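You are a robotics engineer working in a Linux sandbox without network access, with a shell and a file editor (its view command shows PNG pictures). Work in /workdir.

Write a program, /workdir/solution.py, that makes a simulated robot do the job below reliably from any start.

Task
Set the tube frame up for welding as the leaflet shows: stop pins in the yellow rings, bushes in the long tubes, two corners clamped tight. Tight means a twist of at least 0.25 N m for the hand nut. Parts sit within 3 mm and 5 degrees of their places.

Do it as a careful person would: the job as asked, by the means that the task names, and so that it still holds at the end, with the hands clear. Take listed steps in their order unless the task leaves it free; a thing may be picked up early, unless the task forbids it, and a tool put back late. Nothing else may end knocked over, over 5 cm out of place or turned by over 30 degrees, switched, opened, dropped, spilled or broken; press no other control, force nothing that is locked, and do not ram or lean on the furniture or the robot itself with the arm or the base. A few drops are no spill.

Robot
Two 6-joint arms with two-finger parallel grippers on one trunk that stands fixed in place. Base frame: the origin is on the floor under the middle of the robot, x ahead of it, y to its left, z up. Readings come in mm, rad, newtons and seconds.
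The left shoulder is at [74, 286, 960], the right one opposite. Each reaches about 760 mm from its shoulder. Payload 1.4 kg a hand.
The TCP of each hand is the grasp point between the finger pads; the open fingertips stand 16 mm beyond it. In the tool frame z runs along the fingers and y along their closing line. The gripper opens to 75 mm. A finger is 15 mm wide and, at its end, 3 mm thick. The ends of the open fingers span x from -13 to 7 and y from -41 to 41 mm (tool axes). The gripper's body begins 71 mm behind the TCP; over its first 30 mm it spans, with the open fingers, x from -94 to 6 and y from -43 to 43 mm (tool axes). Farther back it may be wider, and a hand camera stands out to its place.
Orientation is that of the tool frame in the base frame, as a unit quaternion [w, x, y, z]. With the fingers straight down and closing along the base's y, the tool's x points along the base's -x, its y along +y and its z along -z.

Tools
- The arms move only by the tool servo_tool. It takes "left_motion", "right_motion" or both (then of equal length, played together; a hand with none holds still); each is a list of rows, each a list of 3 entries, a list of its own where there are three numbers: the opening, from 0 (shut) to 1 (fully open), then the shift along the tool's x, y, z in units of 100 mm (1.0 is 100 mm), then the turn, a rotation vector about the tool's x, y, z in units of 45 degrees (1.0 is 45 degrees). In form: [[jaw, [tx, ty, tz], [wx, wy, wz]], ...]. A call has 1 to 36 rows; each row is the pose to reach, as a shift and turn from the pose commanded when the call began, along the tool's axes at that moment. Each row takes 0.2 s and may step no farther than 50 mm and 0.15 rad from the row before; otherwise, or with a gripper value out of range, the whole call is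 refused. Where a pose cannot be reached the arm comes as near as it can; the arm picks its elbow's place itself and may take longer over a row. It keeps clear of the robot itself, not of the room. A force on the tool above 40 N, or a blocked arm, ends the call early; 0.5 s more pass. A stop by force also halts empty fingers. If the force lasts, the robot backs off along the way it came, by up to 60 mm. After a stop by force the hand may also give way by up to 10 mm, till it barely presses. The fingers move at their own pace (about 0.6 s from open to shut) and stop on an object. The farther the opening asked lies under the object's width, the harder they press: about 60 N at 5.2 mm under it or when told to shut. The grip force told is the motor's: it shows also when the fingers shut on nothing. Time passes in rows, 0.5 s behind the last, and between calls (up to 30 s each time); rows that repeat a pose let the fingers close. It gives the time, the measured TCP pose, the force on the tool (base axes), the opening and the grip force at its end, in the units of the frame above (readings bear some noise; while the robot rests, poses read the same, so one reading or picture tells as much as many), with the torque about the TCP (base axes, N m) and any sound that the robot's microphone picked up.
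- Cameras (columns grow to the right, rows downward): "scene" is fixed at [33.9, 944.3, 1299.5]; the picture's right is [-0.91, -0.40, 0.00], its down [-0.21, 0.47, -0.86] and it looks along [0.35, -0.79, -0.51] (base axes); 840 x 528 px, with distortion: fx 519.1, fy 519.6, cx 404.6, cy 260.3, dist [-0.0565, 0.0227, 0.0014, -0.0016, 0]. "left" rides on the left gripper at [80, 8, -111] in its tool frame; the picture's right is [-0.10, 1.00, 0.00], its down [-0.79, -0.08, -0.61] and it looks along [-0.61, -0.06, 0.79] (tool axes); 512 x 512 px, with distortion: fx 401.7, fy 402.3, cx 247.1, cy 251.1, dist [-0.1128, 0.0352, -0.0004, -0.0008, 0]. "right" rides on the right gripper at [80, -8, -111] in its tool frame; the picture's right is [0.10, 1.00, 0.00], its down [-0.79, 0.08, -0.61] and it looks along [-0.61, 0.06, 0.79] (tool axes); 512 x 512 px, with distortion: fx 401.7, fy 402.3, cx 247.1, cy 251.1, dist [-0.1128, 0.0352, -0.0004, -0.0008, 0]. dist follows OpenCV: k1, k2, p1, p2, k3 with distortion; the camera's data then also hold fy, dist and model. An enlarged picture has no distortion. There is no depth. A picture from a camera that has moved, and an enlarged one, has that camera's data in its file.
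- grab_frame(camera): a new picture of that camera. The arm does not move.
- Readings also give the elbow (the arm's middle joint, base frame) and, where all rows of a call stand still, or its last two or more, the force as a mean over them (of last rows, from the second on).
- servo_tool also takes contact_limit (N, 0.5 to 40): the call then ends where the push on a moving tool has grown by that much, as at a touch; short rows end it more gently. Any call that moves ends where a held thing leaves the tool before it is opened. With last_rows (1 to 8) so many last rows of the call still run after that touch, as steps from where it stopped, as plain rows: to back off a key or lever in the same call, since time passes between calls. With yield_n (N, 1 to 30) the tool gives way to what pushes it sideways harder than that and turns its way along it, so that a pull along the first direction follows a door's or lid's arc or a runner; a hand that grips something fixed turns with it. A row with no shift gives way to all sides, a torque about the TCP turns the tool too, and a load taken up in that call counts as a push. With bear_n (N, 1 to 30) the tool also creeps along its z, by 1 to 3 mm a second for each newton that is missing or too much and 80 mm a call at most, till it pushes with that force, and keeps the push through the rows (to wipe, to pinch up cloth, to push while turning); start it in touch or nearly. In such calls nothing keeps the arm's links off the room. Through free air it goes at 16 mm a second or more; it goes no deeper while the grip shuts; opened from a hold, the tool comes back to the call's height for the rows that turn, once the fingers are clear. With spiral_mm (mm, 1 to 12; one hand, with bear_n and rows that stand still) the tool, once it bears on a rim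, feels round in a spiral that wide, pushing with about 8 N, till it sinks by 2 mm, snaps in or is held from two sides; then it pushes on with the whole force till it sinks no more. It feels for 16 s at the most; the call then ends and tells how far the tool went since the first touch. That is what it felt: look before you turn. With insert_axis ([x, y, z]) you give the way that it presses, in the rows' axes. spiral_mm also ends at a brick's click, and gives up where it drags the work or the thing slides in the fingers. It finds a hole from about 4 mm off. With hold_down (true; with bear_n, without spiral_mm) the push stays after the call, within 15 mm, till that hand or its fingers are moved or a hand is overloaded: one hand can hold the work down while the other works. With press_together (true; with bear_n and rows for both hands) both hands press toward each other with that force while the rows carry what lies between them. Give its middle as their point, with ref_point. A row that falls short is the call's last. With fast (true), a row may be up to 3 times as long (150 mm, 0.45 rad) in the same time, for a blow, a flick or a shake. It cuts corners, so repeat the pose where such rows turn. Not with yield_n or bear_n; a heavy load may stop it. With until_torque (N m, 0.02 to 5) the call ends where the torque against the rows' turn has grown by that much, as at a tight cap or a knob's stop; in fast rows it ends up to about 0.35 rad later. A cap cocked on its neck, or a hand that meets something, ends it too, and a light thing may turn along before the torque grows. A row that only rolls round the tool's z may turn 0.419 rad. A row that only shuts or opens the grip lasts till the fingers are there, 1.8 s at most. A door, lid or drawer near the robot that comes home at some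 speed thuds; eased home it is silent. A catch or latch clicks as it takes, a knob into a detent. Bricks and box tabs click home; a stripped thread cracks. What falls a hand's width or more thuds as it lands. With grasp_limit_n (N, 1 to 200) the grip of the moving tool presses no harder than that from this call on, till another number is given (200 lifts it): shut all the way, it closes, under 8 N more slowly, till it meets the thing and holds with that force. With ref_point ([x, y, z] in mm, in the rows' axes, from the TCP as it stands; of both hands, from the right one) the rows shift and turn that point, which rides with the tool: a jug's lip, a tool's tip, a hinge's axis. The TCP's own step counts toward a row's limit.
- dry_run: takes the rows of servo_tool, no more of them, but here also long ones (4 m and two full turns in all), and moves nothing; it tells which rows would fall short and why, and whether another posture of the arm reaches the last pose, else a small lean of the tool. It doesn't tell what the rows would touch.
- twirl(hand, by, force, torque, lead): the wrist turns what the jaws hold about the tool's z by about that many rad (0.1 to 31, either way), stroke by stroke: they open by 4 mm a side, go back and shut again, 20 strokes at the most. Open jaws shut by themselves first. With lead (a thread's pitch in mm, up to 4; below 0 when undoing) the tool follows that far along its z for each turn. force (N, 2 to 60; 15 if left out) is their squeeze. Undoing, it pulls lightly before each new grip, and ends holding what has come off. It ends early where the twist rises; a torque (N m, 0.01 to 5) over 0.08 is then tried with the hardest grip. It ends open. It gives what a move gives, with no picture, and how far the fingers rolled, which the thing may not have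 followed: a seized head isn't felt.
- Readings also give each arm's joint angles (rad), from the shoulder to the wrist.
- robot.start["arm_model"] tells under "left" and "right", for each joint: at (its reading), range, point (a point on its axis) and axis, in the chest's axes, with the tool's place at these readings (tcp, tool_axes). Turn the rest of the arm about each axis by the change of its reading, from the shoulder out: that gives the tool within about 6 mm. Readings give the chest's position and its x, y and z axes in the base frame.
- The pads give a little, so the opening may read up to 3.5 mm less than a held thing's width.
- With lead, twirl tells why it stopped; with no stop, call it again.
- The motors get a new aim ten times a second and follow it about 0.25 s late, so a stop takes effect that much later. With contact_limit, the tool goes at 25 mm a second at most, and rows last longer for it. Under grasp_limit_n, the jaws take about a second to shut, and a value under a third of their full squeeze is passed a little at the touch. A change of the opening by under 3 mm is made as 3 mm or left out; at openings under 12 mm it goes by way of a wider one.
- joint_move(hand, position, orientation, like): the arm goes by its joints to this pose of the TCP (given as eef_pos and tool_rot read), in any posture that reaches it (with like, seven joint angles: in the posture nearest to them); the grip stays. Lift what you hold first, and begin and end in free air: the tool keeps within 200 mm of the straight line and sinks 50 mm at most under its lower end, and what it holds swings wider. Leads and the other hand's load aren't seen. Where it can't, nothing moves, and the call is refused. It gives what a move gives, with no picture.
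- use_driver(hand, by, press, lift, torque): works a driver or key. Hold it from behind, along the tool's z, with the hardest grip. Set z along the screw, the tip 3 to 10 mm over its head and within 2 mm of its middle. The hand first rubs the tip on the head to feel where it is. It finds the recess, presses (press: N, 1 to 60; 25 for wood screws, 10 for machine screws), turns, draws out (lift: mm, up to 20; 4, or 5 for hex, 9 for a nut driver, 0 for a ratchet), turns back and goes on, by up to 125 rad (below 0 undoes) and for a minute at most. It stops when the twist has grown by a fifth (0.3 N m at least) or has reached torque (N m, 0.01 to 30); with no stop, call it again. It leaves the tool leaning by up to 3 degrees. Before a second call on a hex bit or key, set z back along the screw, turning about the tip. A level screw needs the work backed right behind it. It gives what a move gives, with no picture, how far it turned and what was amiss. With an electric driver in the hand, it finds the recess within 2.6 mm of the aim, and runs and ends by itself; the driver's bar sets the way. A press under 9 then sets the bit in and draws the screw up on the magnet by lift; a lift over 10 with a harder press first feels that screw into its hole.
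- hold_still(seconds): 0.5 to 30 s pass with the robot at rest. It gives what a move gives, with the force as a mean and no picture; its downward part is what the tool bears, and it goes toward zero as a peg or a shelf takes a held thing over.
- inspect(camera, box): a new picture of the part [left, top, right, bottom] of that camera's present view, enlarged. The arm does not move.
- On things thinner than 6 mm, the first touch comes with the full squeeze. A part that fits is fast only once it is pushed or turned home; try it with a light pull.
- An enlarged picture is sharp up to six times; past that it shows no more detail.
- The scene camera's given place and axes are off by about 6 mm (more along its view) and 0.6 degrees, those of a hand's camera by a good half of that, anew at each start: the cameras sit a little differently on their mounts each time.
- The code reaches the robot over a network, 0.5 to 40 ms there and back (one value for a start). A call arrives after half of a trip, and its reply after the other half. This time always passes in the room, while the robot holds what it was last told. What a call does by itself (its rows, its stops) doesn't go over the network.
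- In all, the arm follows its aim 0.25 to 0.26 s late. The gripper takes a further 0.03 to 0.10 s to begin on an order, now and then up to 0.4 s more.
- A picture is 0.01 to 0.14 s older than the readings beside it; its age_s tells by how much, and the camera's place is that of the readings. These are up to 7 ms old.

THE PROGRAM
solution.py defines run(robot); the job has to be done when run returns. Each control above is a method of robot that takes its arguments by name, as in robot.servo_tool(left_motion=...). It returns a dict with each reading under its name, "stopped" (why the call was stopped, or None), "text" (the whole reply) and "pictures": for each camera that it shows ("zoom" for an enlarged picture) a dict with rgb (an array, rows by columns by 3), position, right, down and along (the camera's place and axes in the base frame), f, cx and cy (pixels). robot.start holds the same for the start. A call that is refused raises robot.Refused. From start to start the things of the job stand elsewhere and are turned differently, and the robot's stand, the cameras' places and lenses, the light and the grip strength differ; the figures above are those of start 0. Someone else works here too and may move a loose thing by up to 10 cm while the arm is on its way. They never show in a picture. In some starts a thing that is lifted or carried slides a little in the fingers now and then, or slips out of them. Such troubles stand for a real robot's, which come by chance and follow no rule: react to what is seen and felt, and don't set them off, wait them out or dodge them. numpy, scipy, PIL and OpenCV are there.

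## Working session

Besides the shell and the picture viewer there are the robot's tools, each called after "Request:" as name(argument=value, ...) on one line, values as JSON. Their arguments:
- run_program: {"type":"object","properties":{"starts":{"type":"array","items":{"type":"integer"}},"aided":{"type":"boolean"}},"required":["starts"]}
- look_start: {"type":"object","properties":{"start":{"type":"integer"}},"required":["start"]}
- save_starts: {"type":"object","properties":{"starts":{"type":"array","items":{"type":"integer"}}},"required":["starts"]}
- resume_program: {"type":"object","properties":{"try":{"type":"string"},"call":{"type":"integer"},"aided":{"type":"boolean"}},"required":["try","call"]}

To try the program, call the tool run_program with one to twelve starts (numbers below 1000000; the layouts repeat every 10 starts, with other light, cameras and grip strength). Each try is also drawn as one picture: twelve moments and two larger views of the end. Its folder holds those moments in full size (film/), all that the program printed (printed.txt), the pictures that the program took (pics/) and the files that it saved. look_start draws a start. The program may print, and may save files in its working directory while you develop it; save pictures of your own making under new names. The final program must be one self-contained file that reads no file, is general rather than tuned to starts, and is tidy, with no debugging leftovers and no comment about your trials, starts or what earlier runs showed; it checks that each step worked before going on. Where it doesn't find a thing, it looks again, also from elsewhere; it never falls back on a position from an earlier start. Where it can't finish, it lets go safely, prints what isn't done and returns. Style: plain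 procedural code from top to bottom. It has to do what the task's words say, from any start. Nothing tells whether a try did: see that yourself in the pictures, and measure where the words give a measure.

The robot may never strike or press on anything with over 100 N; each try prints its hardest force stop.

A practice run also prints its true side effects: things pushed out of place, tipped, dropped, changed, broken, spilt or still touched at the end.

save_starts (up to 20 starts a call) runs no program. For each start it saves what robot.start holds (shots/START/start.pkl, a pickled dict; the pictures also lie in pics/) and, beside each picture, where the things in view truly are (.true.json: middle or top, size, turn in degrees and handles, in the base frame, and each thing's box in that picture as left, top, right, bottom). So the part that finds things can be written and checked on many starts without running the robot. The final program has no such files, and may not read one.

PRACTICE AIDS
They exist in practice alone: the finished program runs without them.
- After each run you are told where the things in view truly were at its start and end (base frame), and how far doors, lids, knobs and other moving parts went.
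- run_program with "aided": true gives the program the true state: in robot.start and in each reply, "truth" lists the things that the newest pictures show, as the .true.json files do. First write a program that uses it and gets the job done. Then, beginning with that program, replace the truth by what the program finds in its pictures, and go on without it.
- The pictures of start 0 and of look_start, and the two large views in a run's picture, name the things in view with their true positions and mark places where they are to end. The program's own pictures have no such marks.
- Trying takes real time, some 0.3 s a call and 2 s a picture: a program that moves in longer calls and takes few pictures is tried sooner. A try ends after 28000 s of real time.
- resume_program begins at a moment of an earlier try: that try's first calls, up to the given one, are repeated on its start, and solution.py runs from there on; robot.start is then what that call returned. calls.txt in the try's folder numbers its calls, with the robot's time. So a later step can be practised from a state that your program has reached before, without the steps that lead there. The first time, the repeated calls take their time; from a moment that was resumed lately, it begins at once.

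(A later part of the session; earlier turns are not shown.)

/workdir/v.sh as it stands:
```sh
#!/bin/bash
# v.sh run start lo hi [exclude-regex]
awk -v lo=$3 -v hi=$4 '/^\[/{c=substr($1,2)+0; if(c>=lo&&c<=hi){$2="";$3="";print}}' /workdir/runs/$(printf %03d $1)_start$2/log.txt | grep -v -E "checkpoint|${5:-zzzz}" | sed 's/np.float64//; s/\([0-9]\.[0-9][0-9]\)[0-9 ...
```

```bash
cd /workdir; sed -n 1,410p old/final_036.py
```

```text
"""Set a tube frame up for welding on a hole plate, with two soft arms and their hand cameras.

Lengths are in mm, angles in rad unless they are named degrees, poses are 4 x 4 matrices.
The world frame lies in the middle of the plate's top, x away from the robot, y along the plate.
"""
import functools
import itertools

import cv2
import numpy as np
from scipy.optimize import least_squares
from scipy.spatial.transform import Rotation

DEG = np.pi / 180
X, Y, Z = np.eye(3)
STATE = {}


# ---------------------------------------------------------------- poses

def turn(vector):
    vector = np.asarray(vector, float)
    T = np.tile(np.eye(4), vector.shape[:-1] + (1, 1))
    T[..., :3, :3] = Rotation.from_rotvec(vector.reshape(-1, 3)).as_matrix().reshape(vector.shape + (3,))
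    return T


def spin(axis, angle):
    return turn(np.multiply.outer(angle, axis))


def shift(vector):
    vector = np.asarray(vector, float)
    T = np.tile(np.eye(4), vector.shape[:-1] + (1, 1))
    T[..., :3, 3] = vector
    return T


def inverse(T):
    return np.linalg.inv(T)


def carry(T, points):
    return np.asarray(points, float) @ np.swapaxes(T[..., :3, :3], -1, -2) + T[..., None, :3, 3]


def pose_of(step):
    return shift(step[..., :3]) @ turn(step[..., 3:])


def step_of(T):
    rotation = Rotation.from_matrix(T[..., :3, :3].reshape(-1, 3, 3)).as_rotvec()
    return np.concatenate([T[..., :3, 3], rotation.reshape(T.shape[:-2] + (3,))], -1)


def length(vectors):
    return np.linalg.norm(vectors, axis=-1)


def unit(vector):
    return vector / (length(vector) + 1e-9)


def yaw_of(T):
    return np.arctan2(T[1, 0], T[0, 0])


def about(place, angle):
    """The turn about the vertical through the place."""
    return shift(place) @ spin(Z, angle) @ shift(-place)


def downward(place, yaw, lean=0.0):
    """Tool pose with the fingers down, leaning towards the direction yaw, the camera behind them."""
    return shift(place) @ spin(Z, yaw) @ spin(Y, np.pi - lean)


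# ---------------------------------------------------------------- the arm's model

SIDE = {'left': 1, 'right': -1}
LOWEST = np.array([-2.58, -1.535, 0.26, -1.535, 0.035, -2.059])
HIGHEST = np.array([2.58, 2.059, 3.054, 1.535, 3.106, 2.059])
UPPER_ARM, FOREARM, ELBOW_CRANK = 264.0, np.hypot(245, 60), np.arctan2(60, 245)
STIFFNESS = np.array([80e3, 80e3, 80e3, 10e3, 10e3, 10e3])
FRICTION_LAG = np.array([0.2, 0.7, 0.38, 0.25, 0.38, 0.33]) * DEG
MOUNT = {'left': pose_of(np.array([80, 8, -111, -0.4962, -0.5473, 1.6018])),
         'right': pose_of(np.array([80, -8, -111, -0.5333, -0.4835, 1.4155]))}
# Rows: joint offsets, sag per N m, play along the drive, play under weight, camera mount, shoulder.
ERROR_MEAN = np.array([[0, .8, 0, 1.4, 0, 0], [0, .05, -.02, .44, .11, 0], [-.18, -.05, -.02, -.02, -.05, -.02],
                       [0, 0, 0, .1, .16, 0], [0, 0, 0, 0, 0, 0], [0, 0, 0, 0, -.9, 0]]) * DEG
ERROR_SPREAD = np.array([[.01, .8, .8, 3, 1.5, 4], [0, .05, .05, .25, .2, 0], [.08, .06, .05, .05, .05, .05],
                         [0, 0, 0, .15, .15, 0], [2.2 / DEG, 2.2 / DEG, 4.5 / DEG, .3, .3, .3],
                         [30 / DEG, 30 / DEG, 30 / DEG, .3, .35, 8]]) * DEG


def shoulder(hand):
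    return shift([60, 300 * SIDE[hand], 960])


def chain(q):
    """The frames behind the joints 2 to 5, and the tool's, seen from the shoulder."""
    upper = spin(Z, q[..., 0]) @ shift([20, 0, 0]) @ spin(Y, q[..., 1])
    fore = upper @ shift([0, 0, UPPER_ARM]) @ spin(Y, q[..., 2] - np.pi / 2)
    pitch = fore @ shift([245, 0, 60]) @ spin(Y, q[..., 3] - np.pi / 2)
    wrist = pitch @ shift([0, 0, -74]) @ spin(X, np.pi / 2 - q[..., 4])
    return upper, fore, pitch, wrist, wrist @ spin(Z, -q[..., 5]) @ spin(Y, np.pi) @ shift([44, 0, 166.3])


def unchain(T):
    """Joint angles for tool poses seen from the shoulder; beyond reach the elbow comes out straight."""
    x, y, z = T[..., :3, 0], T[..., :3, 1], T[..., :3, 2]
    wrist = T[..., :3, 3] - 44 * x - 166.3 * z
    q1 = np.arctan2(wrist[..., 1], wrist[..., 0])
    c, s = np.cos(q1), np.sin(q1)
    pitch = np.arctan2(z[..., 0] * c + z[..., 1] * s, -z[..., 2])
    q5 = np.arccos(np.clip(z[..., 1] * c - z[..., 0] * s, -1, 1))
    axis = np.stack([np.cos(pitch) * c, np.cos(pitch) * s, np.sin(pitch)], -1)
    q6 = np.arctan2((y * axis).sum(-1), -(x * axis).sum(-1))
    out, up = length(wrist[..., :2]) - 20 - 74 * np.sin(pitch), wrist[..., 2] + 74 * np.cos(pitch)
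    bend = np.arccos(np.clip((out ** 2 + up ** 2 - UPPER_ARM ** 2 - FOREARM ** 2) / (2 * UPPER_ARM * FOREARM), -1, 1))
    q2 = np.arctan2(out, up) - np.arctan2(FOREARM * np.sin(bend), UPPER_ARM + FOREARM * np.cos(bend))
    q3 = bend + ELBOW_CRANK
    return np.stack([q1, q2, q3, np.pi - pitch - q2 - q3, q5, q6], -1)


def weight_torques(q):
    """What the arm's own weight puts on each joint, less its usual value, in N m."""
    frames = chain(q)
    a, b, c, d, _ = (T[..., :3, 3] for T in frames)
    masses = [(1, (a + b) / 2, 1.0), (2, b, 0.5), (2, (b + c) / 2, 0.7), (3, c, 0.4), (4, d, 0.4),
              (4, d + 70 * frames[4][..., :3, 2], 0.7)]
    torques = np.zeros(q.shape) - [0, 10, 4.7, 0, 0, 0]
    for joint, T in enumerate(frames[:4], 1):
        axis = T[..., :3, 1] if joint < 4 else -T[..., :3, 0]
        for link, middle, kg in masses:
            if link >= joint:
                torques[..., joint] += (np.cross(middle - T[..., :3, 3], -9.81e-3 * kg * Z) * axis).sum(-1)
    return torques


def joint_errors(errors, torques, drive):
    return errors[0] + errors[1] * torques + errors[2] * drive + errors[3] * np.tanh(torques / 0.1)


def arm_base(hand, errors):
    return STATE['floor'] @ shoulder(hand) @ pose_of(errors[5])


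def true_tool(hand, q, drive=0.0):
    """Where the tool truly is when the motors read q; drive is the way each motor last pushed."""
    errors = STATE[hand]['errors']
    return arm_base(hand, errors) @ chain(q + joint_errors(errors, weight_torques(q), drive))[-1]


def joints_for(hand, T, drive=0.0):
    errors = STATE[hand]['errors']
    q = unchain(inverse(arm_base(hand, errors)) @ T)
    return q - joint_errors(errors, weight_torques(q - errors[0]), drive)


def within_range(q):
    """The nearest joint angles that may be commanded; a straight elbow would read as a great force."""
    return np.clip(q, np.maximum(LOWEST + 0.01, [-9, -9, ELBOW_CRANK + 0.22, -9, -9, -9]), HIGHEST - 0.01)


def crowding(hand, T):
    """By how much the hand's camera comes too near to the arm's own shoulder."""
    camera = T[..., :3, 3] + T[..., :3, :3] @ [95, 0, -125]
    return np.maximum(0, 100 - length(camera[..., :2] - arm_base(hand, STATE[hand]['errors'])[:2, 3]))


def strain(hand, T):
    """What a tool pose costs: nothing well within the joints' ranges, more towards their ends, infinite beyond."""
    errors = STATE[hand]['errors']
    q = unchain(inverse(arm_base(hand, errors)) @ T) - errors[0]
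    slack = np.minimum(np.minimum(q - LOWEST, HIGHEST - q).min(-1), (q[..., 2] - ELBOW_CRANK - 0.16) / 2.5)
    return np.where((slack > 0.06) & (crowding(hand, T) == 0), (np.maximum(0, 0.22 - slack) / 0.12) ** 2, np.inf)


def slopes(q):
    """How the tool moves along and about its own axes with each joint."""
    return step_of(inverse(chain(q)[-1]) @ chain(q + 1e-5 * np.eye(6))[-1]).T / 1e-5


def mount(hand):
    return MOUNT[hand] @ pose_of(STATE[hand]['errors'][4])


# ---------------------------------------------------------------- shapes

TABLE = -34.0
TALLEST = TABLE + 41
GRID = np.array([(x, y, 0) for x in range(-100, 101, 50) for y in range(-150, 151, 50)], float)
RINGED = np.array([(abs(x), abs(y)) in ((50, 150), (100, 100)) for x, y, _ in GRID])
STUDS = np.array([(50, -100, 0), (-50, 100, 0)], float)
STUD_TOP, PITCH = 60.0, 1.5
BRIGHT, STEEL = np.ones(3) / 3, np.zeros(3)


def circle(radius, z, count=32):
    angle = np.arange(count) * 2 * np.pi / count
    return np.stack([radius * np.cos(angle), radius * np.sin(angle), np.full(count, float(z))], 1)


def lathe(*profile):
    return np.vstack([circle(radius, z) for radius, z in profile])


def box(xs, ys, zs):
    return np.array(list(itertools.product(xs, ys, zs)), float)


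def tube_shape(half, holed):
    """A mitred square tube along x, its long side towards +y. Faces run anticlockwise seen from outside."""
    top = np.array([(half, 12.5, 12.5), (-half, 12.5, 12.5), (25 - half, -12.5, 12.5), (half - 25, -12.5, 12.5)])
    bottom = top * [1, 1, -1]
    faces = [(top, Z), (np.array([top[1], top[0], bottom[0], bottom[1]]), Y),
             (np.array([top[3], top[2], bottom[2], bottom[3]]), -Y)]
    faces += [(circle(8, 12.5)[::-1], Z)] * holed
    return dict(solids=[np.vstack([top, bottom])], faces=faces, tint=STEEL, hue=None, period=360,
                rests=[(0, 12.5), (90, 12.5), (-90, 12.5)])


def nut_solids():
    lobe = lathe((8, -0.8), (8, 13), (7, 14)) + [13, 0, 0]
    return [lathe((11, -15), (11, -1)), lathe((18.3, -1), (18.3, 13), (12, 15))] + list(
        carry(spin(Z, np.arange(6) * np.pi / 3), lobe))


def leaflet_shape():
    edge, rise = box((0,), (-211, 211), (0,)), np.array([150, 0, 260])
    strips = [np.vstack([edge + rise * k / 20, edge + rise * (k + 1) / 20]) for k in range(20)]
    return dict(solids=strips, seen=[np.vstack([edge, edge + rise])], faces=[], tint=BRIGHT, period=360, rests=[(0, 6)])


# solids are convex; tint weighs the colours so that the part stands out from its surroundings; faces are brighter
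# than what borders them when they look up; rests are (roll in degrees, height of the origin); period is the turn,
# in degrees, after which the upright part looks the same; shank is the length that sinks into a hole.
SHAPES = {
    'pin': dict(solids=[lathe((6.4, -20.5), (7.85, -18), (7.85, -1.5)), lathe((12, -1.5), (12, 16.5), (9.5, 20.5))],
                faces=[(circle(9.5, 20.5), Z), (circle(6.4, -20.5), -Z)], tint=STEEL, hue=None, period=0, shank=19,
                rests=[(0, 20.5), (90, 12), (79, 11.7), (180, 20.5)]),
    'bush': dict(solids=[lathe((6.4, -19), (7.85, -16.5), (7.85, 4)), lathe((12, 4), (12, 18), (11, 19))],
                 faces=[(circle(4, 19)[::-1], Z)], tint=np.array([.5, .5, -1]), hue=43, period=0, shank=23,
                 rests=[(0, 19), (79, 11), (180, 19)]),
    'washer': dict(solids=[lathe((13, -4.05), (13, 4.05))], tint=STEEL, hue=None, period=0,
                   faces=[(circle(13, 4.05), Z), (circle(5.2, 4.5)[::-1], Z)], rests=[(0, 4.5), (90, 13)]),
    'bar': dict(solids=[box((-50, 50), (-11, 11), (-7, 7))], faces=[(circle(5.6, 7)[::-1], Z)],
                tint=np.array([1., -1, 0]), hue=22, period=180, rests=[(0, 7), (90, 11)]),
    'nut': dict(solids=nut_solids(), faces=[], tint=np.array([1., -1, 0]), hue=2, period=60,
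                rests=[(0, 15), (90, 19.3), (60, 17.1), (180, 15)]),
    'long tube': tube_shape(137, True),
    'short tube': tube_shape(87, False),
    'rack': dict(solids=[box((-117, 117), (-45, 45), (-15, 15))], extras=[box((-137, 137), (-13, 13), (-5,))],
                 faces=[], tint=np.array([-1., 0, 1]), hue=213, period=180, rests=[(0, 15)]),
    'leaflet': leaflet_shape(),
}

# A finger's cross-sections from its tip: tool z, its back edge's x, its thickness. Its front edge lies at x = 7.
FINGER = np.array([(16, -5, 3), (9, -13, 3.5), (1, -20, 5), (-12, -30, 6.5), (-31, -45, 13), (-43, -58, 19),
                   (-52, -75, 23), (-56, -95, 24), (-70, -95, 26)], float)


def finger_solids(width):
    slices = [box((back, 7), (width / 2, width / 2 + thick), (z,)) for z, back, thick in FINGER]
    return [np.vstack(pair) * [1, side, 1] for side in (1, -1) for pair in zip(slices, slices[1:])]


# ---------------------------------------------------------------- pictures

FINE = np.float32(64)


def make_view(hand, picture, q, drive, width):
    """A picture without distortion, with the camera's pose and the mask of what the hand itself hides."""
    rgb = picture['rgb'].astype(np.float32)
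    K = np.array([[picture['f'], 0, picture['cx']], [0, picture.get('fy', picture['f']), picture['cy']], [0, 0, 1]])
    free = np.ones(rgb.shape[:2], np.uint8)
    if 'dist' in picture:
        wider = K + [[0, 0, 24], [0, 0, 24], [0, 0, 0]]
        maps = cv2.initUndistortRectifyMap(K, np.array(picture['dist']), None, wider, (560, 560), cv2.CV_32FC1)
        rgb = cv2.remap(rgb, *maps, cv2.INTER_CUBIC, borderMode=cv2.BORDER_REPLICATE)
        free, K = cv2.remap(free, *maps, cv2.INTER_NEAREST), wider
    rgb = cv2.GaussianBlur(rgb, (0, 0), 0.7)
    grain = np.median(length(rgb[40:-43:3, 40:-40:3] - rgb[43:-40:3, 40:-40:3])) / 3 ** 0.5
    view = dict(hand=hand, rgb=np.uint16(rgb.clip(0) * FINE), grain=grain, K=K, frame=free,
                q=q, drive=drive, width=width)
    place_view(view)
    return view


def place_view(view):
    hand = view['hand']
    view['camera'] = true_tool(hand, view['q'], view['drive']) @ mount(hand)
    hidden = 1 - view['frame']
    for solid in finger_solids(view['width']) + [box((-95, 8), (-65, 65), (-80, -68))]:
        corners = pixels(view, solid, mount(hand))
        cv2.fillConvexPoly(hidden, cv2.convexHull(np.round(corners).astype(np.int32)), 1)
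    grow = 2 * round(view['K'][0, 0] / 130) + 1
    view['free'] = 1 - cv2.dilate(hidden, np.ones((grow, grow), np.uint8), borderValue=1)


def pixels(view, points, camera=None):
    camera = view['camera'] if camera is None else camera
    seen = (points - camera[:3, 3]) @ camera[:3, :3] @ view['K'].T
    return seen[..., :2] / np.maximum(seen[..., 2:], 5)


def on_plane(view, uv, z, camera=None):
    camera = view['camera'] if camera is None else camera
    rays = np.c_[uv, np.ones(len(uv))] @ inverse(view['K']).T @ camera[:3, :3].T
    return camera[:3, 3] + rays * (z - camera[2, 3]) / np.minimum(rays[:, 2:], -1e-3)


def sample(image, uv, mode=cv2.INTER_LINEAR):
    if not uv.size:
        return np.zeros(uv.shape[:-1] + image.shape[2:])
    flat = np.clip(uv, -9, 9999).astype(np.float32).reshape(-1, uv.shape[-2], 2)
    return cv2.remap(image, flat, None, mode).reshape(uv.shape[:-1] + image.shape[2:])


def colours_at(view, uv, mode=cv2.INTER_LINEAR):
    return sample(view['rgb'], uv, mode) / FINE


def visible(view, uv):
    return sample(view['free'], uv, cv2.INTER_NEAREST) > 0


def steepest(falls, offsets, liking=1.0):
    """Where each row of falls peaks, between its samples, and how high."""
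    best = (falls * liking)[..., 1:-1].argmax(-1)[..., None] + 1
    before, peak, after = (np.take_along_axis(falls, best + k, -1)[..., 0] for k in (-1, 0, 1))
    between = np.clip(0.5 * (after - before) / np.maximum(2 * peak - before - after, 1e-6), -0.5, 0.5)
    return offsets[best[..., 0]] + between * (offsets[1] - offsets[0]), peak


# ---------------------------------------------------------------- the plate, and the arms' errors from it

def dark_spots(view):
    """Middles of round dark spots, and whether yellow surrounds each."""
    rgb = view['rgb'] / FINE
    grey = rgb @ BRIGHT
    ground = cv2.morphologyEx(grey, cv2.MORPH_CLOSE, np.ones((51, 51), np.uint8))
    yellow = rgb[..., :2].min(2) - rgb[..., 2] > 0.35 * rgb.max(2) + 10
    spots = []
    for border in cv2.findContours(((grey < 0.6 * ground) & ~yellow).astype(np.uint8), cv2.RETR_LIST,
                                   cv2.CHAIN_APPROX_NONE)[0]:
        area = cv2.contourArea(border)
        if not 50 < area < 4000 or not view['free'][border[:, 0, 1], border[:, 0, 0]].all():
            continue
        (u, v), (wide, high), angle = cv2.fitEllipse(border)
        if abs(area / (np.pi * wide * high / 4) - 1) < 0.08 and min(wide, high) > 0.25 * max(wide, high):
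            around = cv2.ellipse2Poly((int(u), int(v)), (int(wide * .7), int(high * .7)), int(angle), 0, 360, 20)
            around = around.clip(0, len(grey) - 1)
            if not yellow[int(v), int(u)]:
                spots.append((u, v, yellow[around[:, 1], around[:, 0]].mean() > 0.5))
    spots = np.array(spots).reshape(-1, 3)
    return spots[:, :2], spots[:, 2] > 0


def camera_from(view, uv, points, camera, spread):
    """The camera pose that shows the points at uv, and the weight of that finding, about the tool's point."""
    tool = camera @ inverse(mount(view['hand']))
    scale = spread * np.array([1, 1, 1, 0.004, 0.004, 0.004])

    def moved(step):
        return tool @ pose_of(step * scale) @ mount(view['hand'])

    found = least_squares(lambda step: np.r_[(pixels(view, points, moved(step)) - uv).ravel() / 0.25, step],
                          np.zeros(6), loss='soft_l1', f_scale=2)
    return moved(found.x), inverse(found.jac.T @ found.jac) * np.outer(scale, scale)


def match_holes(view):
    """The camera's pose from the plate's holes and rings when the arm's errors are still unknown."""
    uv, ringed = dark_spots(view)
    if ringed.sum() < 2 or len(uv) < 10:
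        return None
    spots = on_plane(view, uv, 0)
    steps = (spots[:, None] - spots).reshape(-1, 3)
    steps = steps[abs(length(steps) - 50) < 9]
    if len(steps) < 10:
        return None
    yaw = np.angle(np.exp(4j * np.arctan2(steps[:, 1], steps[:, 0])).sum()) / 4
    camera = spin(Z, -yaw) @ view['camera']
    camera[2, 3] *= 50 / np.median(length(steps))

    def misses(spots):
        return length(spots[..., None, :] - GRID) + 50 * (ringed[:, None] != RINGED)

    spots = on_plane(view, uv, 0, camera)
    slides = (GRID[RINGED] - spots[ringed, None]).reshape(-1, 3)
    scores = np.maximum(0, 1 - (misses(spots + slides[:, None]).min(2) / 15) ** 2) @ (1 + 2 * ringed)
    camera = shift(slides[np.argmax(scores - length(slides) / 30)]) @ camera
    for tolerance in (14, 8, 4, 2):
        miss = misses(on_plane(view, uv, 0, camera))
        good = miss.min(1) < tolerance
        if good.sum() < 9:
            return None
        camera = camera_from(view, uv[good], GRID[miss.argmin(1)[good]], camera, 30)[0]
    return camera if (good & ringed).sum() >= 2 else None


def measure_holes(view, camera, reach):
    """The exact middles in the picture of the holes and rings that show whole, and which they are."""
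    offsets = np.arange(-reach, reach + 0.01, 0.2)
    rim = circle(1, 0)
    radii = np.where(RINGED, 15.5, 8.0)[:, None, None, None] + offsets[:, None]
    uv = pixels(view, GRID[:, None, None] + rim[:, None] * radii, camera)
```

```bash
cd /workdir; sed -n 135,275p src/p7*.py; sed -n 292,320p src/p9*.py
```

```text
    effect = slopes(q)
    return true_tool(hand, q)[:3, :3] @ (effect[:3] + np.cross(effect[3:].T, point).T)


def pressing(hand, path, point, force):
    """The path with each joint so far ahead that the point of the tool pushes with the force, in newtons."""
    return np.array([q + force @ levers(hand, q, point) / STIFFNESS for q in path])


def relax(hand):
    """Stop pushing on whatever the hand touches."""
    arm = STATE[hand]
    slack = arm['read'] + arm['leads'].mean(0)
    play(hand, np.linspace(arm['command'], slack, 5 + int(abs(slack - arm['command']).sum() / 0.15))[1:])


def gap_between(goal, tool, point):
    return carry(goal, [point])[0] - carry(tool, [point])[0]


def gap_to(hand, goal, point):
    return gap_between(goal, tool_now(hand), point)


def trim(hand, goal, point, tolerance, span=0, slant=Z):
    """Bring the point of the tool to its place in the goal pose by small moves of elbow and wrist, which stick least.
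    tolerance is (across, along slant); a wrong turn about the vertical counts as it does at the distance span."""
    arm = STATE[hand]
    for _ in range(7):
        now, miss = tool_now(hand), gap_to(hand, goal, point)
        angle = step_of(goal @ inverse(now))[5]
        miss = np.r_[miss - slant * np.clip(miss[2], -tolerance[1], tolerance[1]), span * angle]
        say('  trim', miss, (arm['command'] - arm['read']) / DEG)  # DBG
        if length(miss) < tolerance[0]:
            return
        effect = np.vstack([levers(hand, arm['read'], point), span * now[2, :3] @ slopes(arm['read'])[3:]])
        effect *= [0, 0, abs(miss[2]) > 0.3, 1, 1, span > 0]
        change = np.linalg.solve(effect.T @ effect + 200 * np.eye(6), effect.T @ miss).clip(-2 * DEG, 2 * DEG)
        change *= abs(change) * length(effect.T) > 0.4
        if not change.any():
            return
        slack = np.select([change > 0, change < 0], arm['leads'] - arm['command'] + arm['read'])
        play(hand, (arm['command'] + 0.8 * change + 0.55 * slack * (slack * change > 0))[None])


def shove(hand, goal, point, span, weight):
    """Slide what the hand grips until the point of the tool is at its place in the goal pose. The hand takes some
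    of the weight, pushes and twists harder step by step, and eases off as the part yields. The links give a little."""
    arm, twist, way = STATE[hand], 0.0, 0.0
    former_gap, former_angle = gap_to(hand, goal, point) * [1, 1, 0], step_of(goal @ inverse(tool_now(hand)))[5]
    force = 0.15 * weight * former_gap / max(1.5, length(former_gap))
    for _ in range(22):
        now, q = tool_now(hand), arm['read']
        gap, angle = gap_to(hand, goal, point) * [1, 1, 0], step_of(goal @ inverse(now))[5]
        miss = gap + 0.25 * force
        say('  shove', miss[:2], angle / DEG, force, twist, (arm['command'] - q) / DEG, gap_to(hand, goal, point)[2])  # DBG
        if length(np.r_[miss, span * angle]) < 0.55 or length(force) > 1.5 + 0.6 * weight:
            return
        force, heading = force + 0.28 * (gap - former_gap), unit(miss)
        force = 0.7 * force + 0.3 * max(force @ heading, 0) * heading + 0.19 * miss / max(1, length(miss) / 2.5)
        twist += 7000 * (np.clip(angle, -0.03, 0.03) + angle - former_angle)
        former_gap, former_angle = gap, angle
        change = joints_for(hand, shift(miss) @ about(carry(now, [point])[0], angle) @ now) - joints_for(hand, now)
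        torques = (force + 0.4 * weight * Z) @ levers(hand, q, point) + twist * now[2, :3] @ slopes(q)[3:]
        way = 0.5 * way + 0.4 * np.tanh(change / (0.1 * DEG))
        lead = arm['leads'].mean(0) + way * (arm['leads'][0] - arm['leads'][1]) / 2
        play(hand, (q + torques / STIFFNESS + lead)[None])


def approach(hand, goal, point, tolerance, span=0):
    learn_leads(hand, glide(hand, [goal], 0.3, point), 0.4, 0.2)
    trim(hand, goal, point, tolerance, span)


def rise(hand, height):
    way = glide(hand, [shift(height * Z) @ tool_now(hand)], 0.4)
    if STATE[hand]['lost']:
        jump(hand, STATE[hand]['read'])
    elif height > 25:
        learn_leads(hand, way, 0.5, 0.4)


def hand_points(hand):
    """Points on the hand and on what it holds, in the tool's frame."""
    arm, held = STATE[hand], STATE[hand]['held']
    points = [BODY, finger_points(max(arm['width'], arm['jaw']), 0)]
    return np.vstack(points + ([carry(arm['grip'], part_points(held['kind']))] if held else []))


def travel(hand, goal, jaw=None):
    """Go to the joint angles in an arch over everything, once the other arm is out of the way. A stretched elbow
    lags, so the arch may be pulled inward."""
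    arm, other = STATE[hand], STATE[[name for name in SIDE if name != hand][0]]
    if not other['parked']:
        park(other['name'])
    jaw = arm['jaw'] if jaw is None else min(jaw, 75)
    if overlap(height_map(STATE['things']), tool_now(hand), finger_points(0, arm['width'] / 2), 5) < 0:
        arm['jaw'] = jaw
    heights, points = widen(height_map(STATE['things'], [arm['held']]), 18).clip(TALLEST - 5), hand_points(hand)
    share = np.linspace(0, 1, 61)[:, None]
    tools = true_tool(hand, arm['read'] + share * (goal - arm['read']))
    inward = (arm_base(hand, arm['errors'])[:3, 3] - tools[:, :3, 3]) * [1, 1, 0]
    margin, routes = 15 + (span_of(arm['held']['kind']) / 6 if arm['held'] else 0), []
    for pull in (0, -50, 40, 90, 150):
        pulled = shift(inward / length(inward)[:, None] * pull * np.sin(np.pi * share)) @ tools
        lift = overlap(heights, pulled, points, margin).clip(0)
        lift = np.minimum(np.maximum.accumulate(lift), np.maximum.accumulate(lift[::-1])[::-1])
        way = np.r_[0, np.cumsum(length(np.diff(pulled[:, :3, 3], axis=0)))]
        lift = np.maximum(0, (lift - 0.8 * np.maximum(0, abs(way - way[:, None]) - 10)).max(1))
        over = shift(lift[:, None] * Z) @ pulled
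        path = joints_for(hand, np.concatenate([line(tools[0], over[0]), over, line(over[-1], tools[-1])]))
        joints = joints_for(hand, over)
        reached, stretch = true_tool(hand, within_range(joints)), (35 - joints[:, 2] / DEG).clip(0).mean()
        faults = overlap(heights, reached, points, 10).clip(0) + crowding(hand, reached)
        routes.append((lift.max() + 0.5 * abs(pull) + 20 * (faults.max() + stretch), path))
    path = min(routes, key=lambda route: route[0])[1]
    arm['parked'] = False
    way = steer(hand, path + np.linspace(0, 1, len(path))[:, None] * (goal - path[-1]), 0.7 if arm['held'] else 1.0)
    lag = abs(arm['command'] - arm['read'])
    if lag[3:].max() > 15 * DEG and length(arm['torque']) > 0.8:
        relax(hand)
        raise RuntimeError(f'the {hand} hand was held up on its way')
    if lag.max() > 5 * DEG:
        jump(hand, goal)
    else:
        learn_leads(hand, way, 0.5, 0.4)
    if arm['jaw'] != jaw:
        set_jaw(hand, jaw)


def polar(hand, degrees, radius, height, tilt):
    """Joint angles for a hand that points outward from its shoulder, turned by the degrees to its own side."""
    return unchain(spin(Z, degrees * DEG * SIDE[hand]) @ downward([radius, 0, height - 960], 0, tilt * DEG))


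def park(hand):
    travel(hand, polar(hand, 55, 270, 1000, 3))
    STATE[hand]['parked'] = True
    else:
        lay(hand, move, as_arm_sees(view) @ left @ inverse(arm['grip']))
    thing['T'] = move['place'].copy()
    if kind == 'nut':
        thing['T'][:3, :3] = spin(Z, yaw_of(tool_now(hand) @ arm['grip']))[:3, :3]
    let_go(hand, move['grasp']['width'] + 2 * move['gaps'][1])
    score, T = spot_again(look(hand), thing)
    say('PUT', kind, score, step_of(inverse(thing['T']) @ T)[3:] / DEG, T[:3, 3] - thing['T'][:3, 3])  # DBG
    if score < (0.7 if move['grasp']['rough'] else 0.45):
        raise RuntimeError(f'a {kind} is not where it was left')
    hangs = kind == 'bar' and depth > 0 and T[2, 3] > thing['T'][2, 3] + 4
    if not depth or span_of(kind):
        thing['T'] = T if hangs else shift((thing['T'][2, 3] - T[2, 3]) * Z) @ T
    thing['placed'] = move['final'] and not hangs


def drag(plan):
    """Hook the shut fingers behind the part and draw it along."""
    hand, thing, stroke, weight = plan['hand'], plan['thing'], plan['stroke'], WEIGHTS[plan['thing']['kind']]
    end = drawn(thing['T'], plan['touch'], plan['way'])[-1]
    STATE['drags'].append((thing['T'][:3, 3], unit(plan['way']), plan['depth']))
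    travel(hand, hover(hand, stroke[0], np.vstack([BODY, finger_points(0, 0)]), plan['depth'] + 30), 0)
    stroke = shift(gap_between(sight_part(hand, thing) @ stroke[0], stroke[0], TIP)) @ stroke
    approach(hand, shift((plan['depth'] + 7) * Z) @ stroke[0], TIP, (1.5, 3))
    glide(hand, [stroke[0]], 0.2, TIP)
    say('  touch', off(hand, stroke[0], TIP), (STATE[hand]['command'] - STATE[hand]['read']) / DEG)  # DBG
    path = joints_for(hand, np.concatenate([line(start, stop) for start, stop in zip(stroke, stroke[1:])]))
    down = -(0.9 + weight / 2 if plan['borne'] else 0.3) * Z
    forward = (0.6 * weight + 0.4 * length(down)) * unit(plan['way'])
```

```bash
cd /workdir; ./v.sh 36 118 800 900 'sight|settled|trim' 170 | head -50; echo; ./v.sh 36 119 410 450 'sight|settled|trim' 170 | head -24; echo; ./v.sh 36 121 580 625 'sight|settled|trim' 170 | head -20; echo;  ./v.sh 36 113 355 520 'sight|settled|trim' 170 | head -24
```

```text
[801 closed 38.3 [-0.15 -0.84 0.01 -0.01 -0.29 -0.28]
[806 grip 0.82 0.85 [-0.64 -0.04 1.12 0.05]
[809 dip [ 1.19 -1.95 6.21] [-0.04 -0.7 -3.73 -0.58 0.49 -0.66] [ 0.16 1.06 0.28 -0.03 0.09 0.15]
[810 grip 0.93 0.93 [-0.03 -0.03 -0.04 -0.02]
[810 MISS 0 [-0.09 0.14] -3.27 news [ 0.61 -0.66 -0.5 ]
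[813 started -170.0 [-0.71 -0.58 -0.75] [ 0.01 -0.24 0.13 -0.27 0.24 -0.12] [0.29 0.63 0.03]
[814 pulled [ 0.59 -1.27 1.44 0.49 -0.17 0.15] [ 0.02 -2.44 -2. 2.81 0.18 -0.24]
[818 PUT nut 0.95 [ 0. 0. -0.15] [0.21 0.13 0.07]
[818 MOVE nut [-193.46 -335.17 -19. ] [ 50. -100.] left 3.7 [34/0>35/0 gaps [8, 8]]
[820 seen nut 0.99 [-0. -0. 0.38] [ 1.41 -1.93 0.41]
[824 closed 38.3 [ 0.08 -2.25 -1.23 0.68 -0.4 -0.31]
[828 grip 0.68 0.67 [ 1.09 0.2 -1.18 -0.09]
[832 dip [ 1.77 -1.23 7.51] [-0.52 -0.7 -2.7 -0.22 -0.53 -0.54] [ 0.19 0.57 0.69 -0.95 -0.07 0.41]
[833 grip 0.68 0.68 [ 0.61 -0.02 -1.26 -0.2 ]
[833 MISS 0 [-0.86 -0.19] -1.46 news [-0.59 -0.96 -0.5 ]
[835 started -110.0 [ 2.9 1.34 -0.89] [ 0.06 -0.66 1.02 -0.91 -0.11 0.05] [ 0.07 0.07 -0.02]
[836 pulled [-0.46 -0.04 1.24 0.6 0.94 0.64] [ 0.17 -1.97 -0.82 0.99 0.4 -0.92]
[840 PUT nut 0.81 [-0. -0. -0.34] [ 6.67 -3.89 2.25]
[842 NUT left 0.27 [ 49.79 -100.15 65.47] 72.0 16.02
[842 MISHAP a nut is not on its stud
[851 REVIEWED 3 {} [('washer', (0.99), array([-50., 100., 44.]), array([0., 0., 1.]))]
[853 NUT left 0.93 [ 50.51 -99.51 72.44] 72.0 1.75
[857 stroke 38.6 122.82 False [-0.08 0.18 0.07] [ 1.05 0.2 -0.11]
[861 stroke 38.3 120.5 False [-0.14 0.28 0.08] [ 0.05 -2.71 2.77]
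[867 stroke 38.3 120.86 False [-0.21 0.26 0.02] [ 0.26 -0.37 -0.58]
[871 stroke 38.3 120.78 False [-0.16 0.11 0.14] [ 0.8 -1.86 2.61]
[876 stroke 38.3 120.79 False [-0.21 0.18 0.07] [ 1.15 -0.89 1.64]
[880 stroke 38.3 120.03 False [0.05 0.38 0.06] [ 1.03 -0.82 3.27]
[884 NUT left 0.95 [ 50.02 -100.09 68.91] 69.44 58.34
[887 stroke 38.6 119.27 False [-0.17 0.3 0.06] [ 0.46 -0.76 1.54]
[891 stroke 38.3 120.85 False [-0.12 0.3 0.04] [ 0.74 -1.67 1.84]
[896 stroke 38.6 120.08 False [-0.22 0.12 0.04] [ 0.44 -1.8 0.17]
[900 stroke 38.3 120.04 False [-0.19 0.14 0.07] [ 0.76 -1.04 1.14]

[411 closed 24.9 [ 0.18 -0.61 1.11 -0.2 0.18 -0.26]
[411 wanted [-3.86 0.28] -0.17
[411 shove [-4.03 0.3 ] -0.17 [-0.69 0.05 0. ] 0.0 [ 0.22 0.63 0.44 -0.27 0.3 -0.07] 0.0
[412 shove [-3.12 -0.6 ] -0.14 [-1.16 0.09 0. ] -21.14 [-0.13 -0.72 0.07 1.47 0.23 -0.44] -0.45
[413 shove [-1.98 -0.77] -0.22 [-1.34 -0.26 0. ] -33.81 [-0.48 -1.18 0.4 1.25 0.5 -0.37] -0.36
[414 shove [-0.25 0.54] 0.15 [-1.37 -0.46 0. ] -70.86 [-0.47 -0.97 -0.06 1.55 0.67 -0.33] -0.46
[415 shove [-0.24 0.02] 0.21 [-0.71 0.13 0. ] -7.39 [-0.22 -0.94 -0.24 1.53 0.25 -0.48] -0.51
[418 NUDGE long tube left [-58.29 0. 6.29] [8]
[420 seen long tube 0.86 [-0. -0. -0.22] [ 2.71 1.79 -2.86]
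[424 closed 33.2 [-0.47 2.96 -3.52 -0.44 0.24 0.52]
[424 MISHAP the fingers did not close on a long tube
[434 INSPECT long tube 1.01 [73.09 -2.73 12.48] -90.36 3.52 0.36
[434 INSPECT long tube 0.97 [-74.82 -1.03 12.51] 89.84 1.14 0.16
[434 NUDGE long tube left [-58.29 0. 6.29] [8]
[438 seen long tube 0.54 [-0. -0. 0.21] [4.87 1.75 1.36]
[447 closed 24.9 [-0.17 -0.66 -0.83 -0.01 -0.05 -0.28]
[447 wanted [2.21 2.73] 0.36
[447 shove [2.32 2.87] 0.36 [0.43 0.54 0. ] 0.0 [-0.11 -0.45 -0.04 0.27 -0.32 0.01] 0.0
[448 shove [1.29 2.22] -0.04 [0.73 0.91 0. ] 43.8 [ 0.39 -0.75 -0.61 -0.79 0.82 0.34] -0.07
[449 shove [0.63 1.13] -0.09 [0.66 1.11 0. ] -9.6 [ 0.7 -0.95 -0.07 -1.28 0.91 0.11] 0.24
[450 shove [0.52 1.29] -0.14 [0.59 1.01 0. ] -26.19 [ 0.8 -0.89 0.08 -1.35 1.06 0.47] -0.17

[580 dip [ 1.18 -1.35 6.67] [-0.97 -0.09 -6.53 -0.7 0.86 0.02] [ 0.06 0.67 0.28 0.49 -0.24 0.22]
[581 pushed [-0.15 -0.72 0.83 -0.66 0.8 0.01] [ 0.06 0.44 1.15 -1.03 -0.22 0.22]
[584 PUT washer 0.83 [ 0. -0. 0.] [-0.14 -0.01 0.98]
[584 MOVE washer [ -45.11 -519.22 -29.5 ] [-50. 100.] right 0.3 [0/0>0/0 gaps [8, 8]]
[588 seen washer 1.02 [-0. 0. -0.] [ 1.58 -0.59 0.11]
[591 closed 0.0 [ 1.77 -1.98 -1.53 0.4 0.13 -0.05]
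[591 MISHAP the fingers did not close on a washer
[599 REVIEWED 3 {'washer': 0} [('washer', (1.0), array([-115., -551., -30.]), array([-0., -0., 1.]))]
[599 MOVE washer [-114.75 -550.8 -29.5 ] [-50. 100.] right 0.3 [0/0>0/0 gaps [8, 8]]
[602 seen washer 1.05 [-0. 0. 0.] [-0.54 -0.48 0.22]
[607 closed 24.5 [ 0.7 0.42 -1.46 -0.26 0.15 -0.09]
[611 grip 0.68 0.66 [-0.06 0.07 -0.16 -0.02]
[615 dip [ 1.09 -0.15 3.79] [-1.34 -0.63 -9.77 -0.18 1.67 0.1 ] [ 0.07 0.44 0.35 0.55 -0.26 0.25]
[616 pushed [ 0.18 -0.32 0.33 -0.23 1.84 0.1 ] [ 0.02 0.3 1.51 -1.22 -0.23 0.17]
[619 PUT washer 0.88 [-0. -0. 0.] [-0.01 0.05 0.02]
[619 MOVE nut [-148.59 -198.02 -19. ] [ 50. -100.] right 0.1 [0/0>0/0 gaps [8, 8]]
[621 seen nut 0.99 [-0. 0. 1.08] [ 0.23 0.3 -0.36]
[624 closed 38.4 [ 0.67 0.29 -0.86 -0.11 -0.12 -0.07]

[356 seen pin 0.85 [-0. -1.29 0. ] [-0.35 -0.29 -1.28]
[361 closed 22.9 [ 0.1 -1.68 1.03 0.18 0.72 -0.06]
[363 REPLY | stopped in row 1 (left hand): the held thing left the tool; the commanded pose is now the measured one
[363 MISHAP the left arm stopped: stopped in row 1 (left hand): the held thing left the tool; the commanded pose is now the measured one
[387 REVIEWED 10 {'pin': 1} [('pin', (0.7), array([ 44., 108., 12.]), array([0.31, 0.95, 0. ]))]
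[387 MOVE pin [ 44.1 108.44 12. ] [ 25. 125.] left 5.1 [0/0>0/0 gaps [8, 8]]
[389 seen pin 0.81 [0. 0.64 0. ] [ 0.36 0.33 -0.99]
[392 closed 22.9 [ 0.95 0.36 0.17 -0.14 -0.48 -0.12]
[395 grip 0.85 0.98 [-1.07 0.07 2.1 -0.09]
[402 dip [-0.66 -2.12 5.43] [ 0.6 2.6 -3.85 -0.76 0.04 -0.52] [ 0.07 1.03 -0.53 0.19 0.19 -0.1 ]
[405 PUT pin 0.87 [-0. 0.51 -0. ] [-3.15 -0.88 -0.49]
[405 MOVE pin [ 21.85 124.12 12. ] [ 50. 150.] left 2.6 [-42/0>47/0 gaps [8, 8]]
[407 seen pin 0.87 [-0. -0.2 -0. ] [ 0. 0.14 -0.57]
[412 closed 22.9 [ 0.51 -0.11 -1.35 -0.02 -0.25 0.28]
[417 grip 0.73 0.71 [-0.36 -0.05 0.43 -0.06]
[427 dip [ 3.37 -1.14 7.75] [ 0.08 0.56 -3.5 -0.31 0.69 -0.62] [-0.09 0.73 -0.23 -0.47 -0.14 -0.01]
[428 pushed [ 0.58 0.16 6.38 -0.33 0.89 -0.56] [-0.05 0.34 -0.19 -0.93 -0.1 -0.01]
[429 pushed [ 1.03 0.37 -0.24 -0.34 0.95 -0.58] [-0.08 0.6 -0.23 -1.06 -0.12 -0.02]
[432 PUT pin 0.98 [-0. -0. -0.] [ 2.45 0.52 -0.86]
[432 SEARCH pin []
[458 MOVE pin [-119.74 -227.7 -22. ] [-175. -75.] right 5.7 [-4/0>-4/0 gaps [8, 8]]
[461 seen pin 0.92 [-0. 0.37 -0. ] [-1.16 -1.63 -1.12]
[464 closed 23.1 [ 0.37 1.06 0.1 -0.1 -0.54 0.15]
[467 grip 0.73 0.76 [ 0.24 -0.14 0.32 0.08]
```

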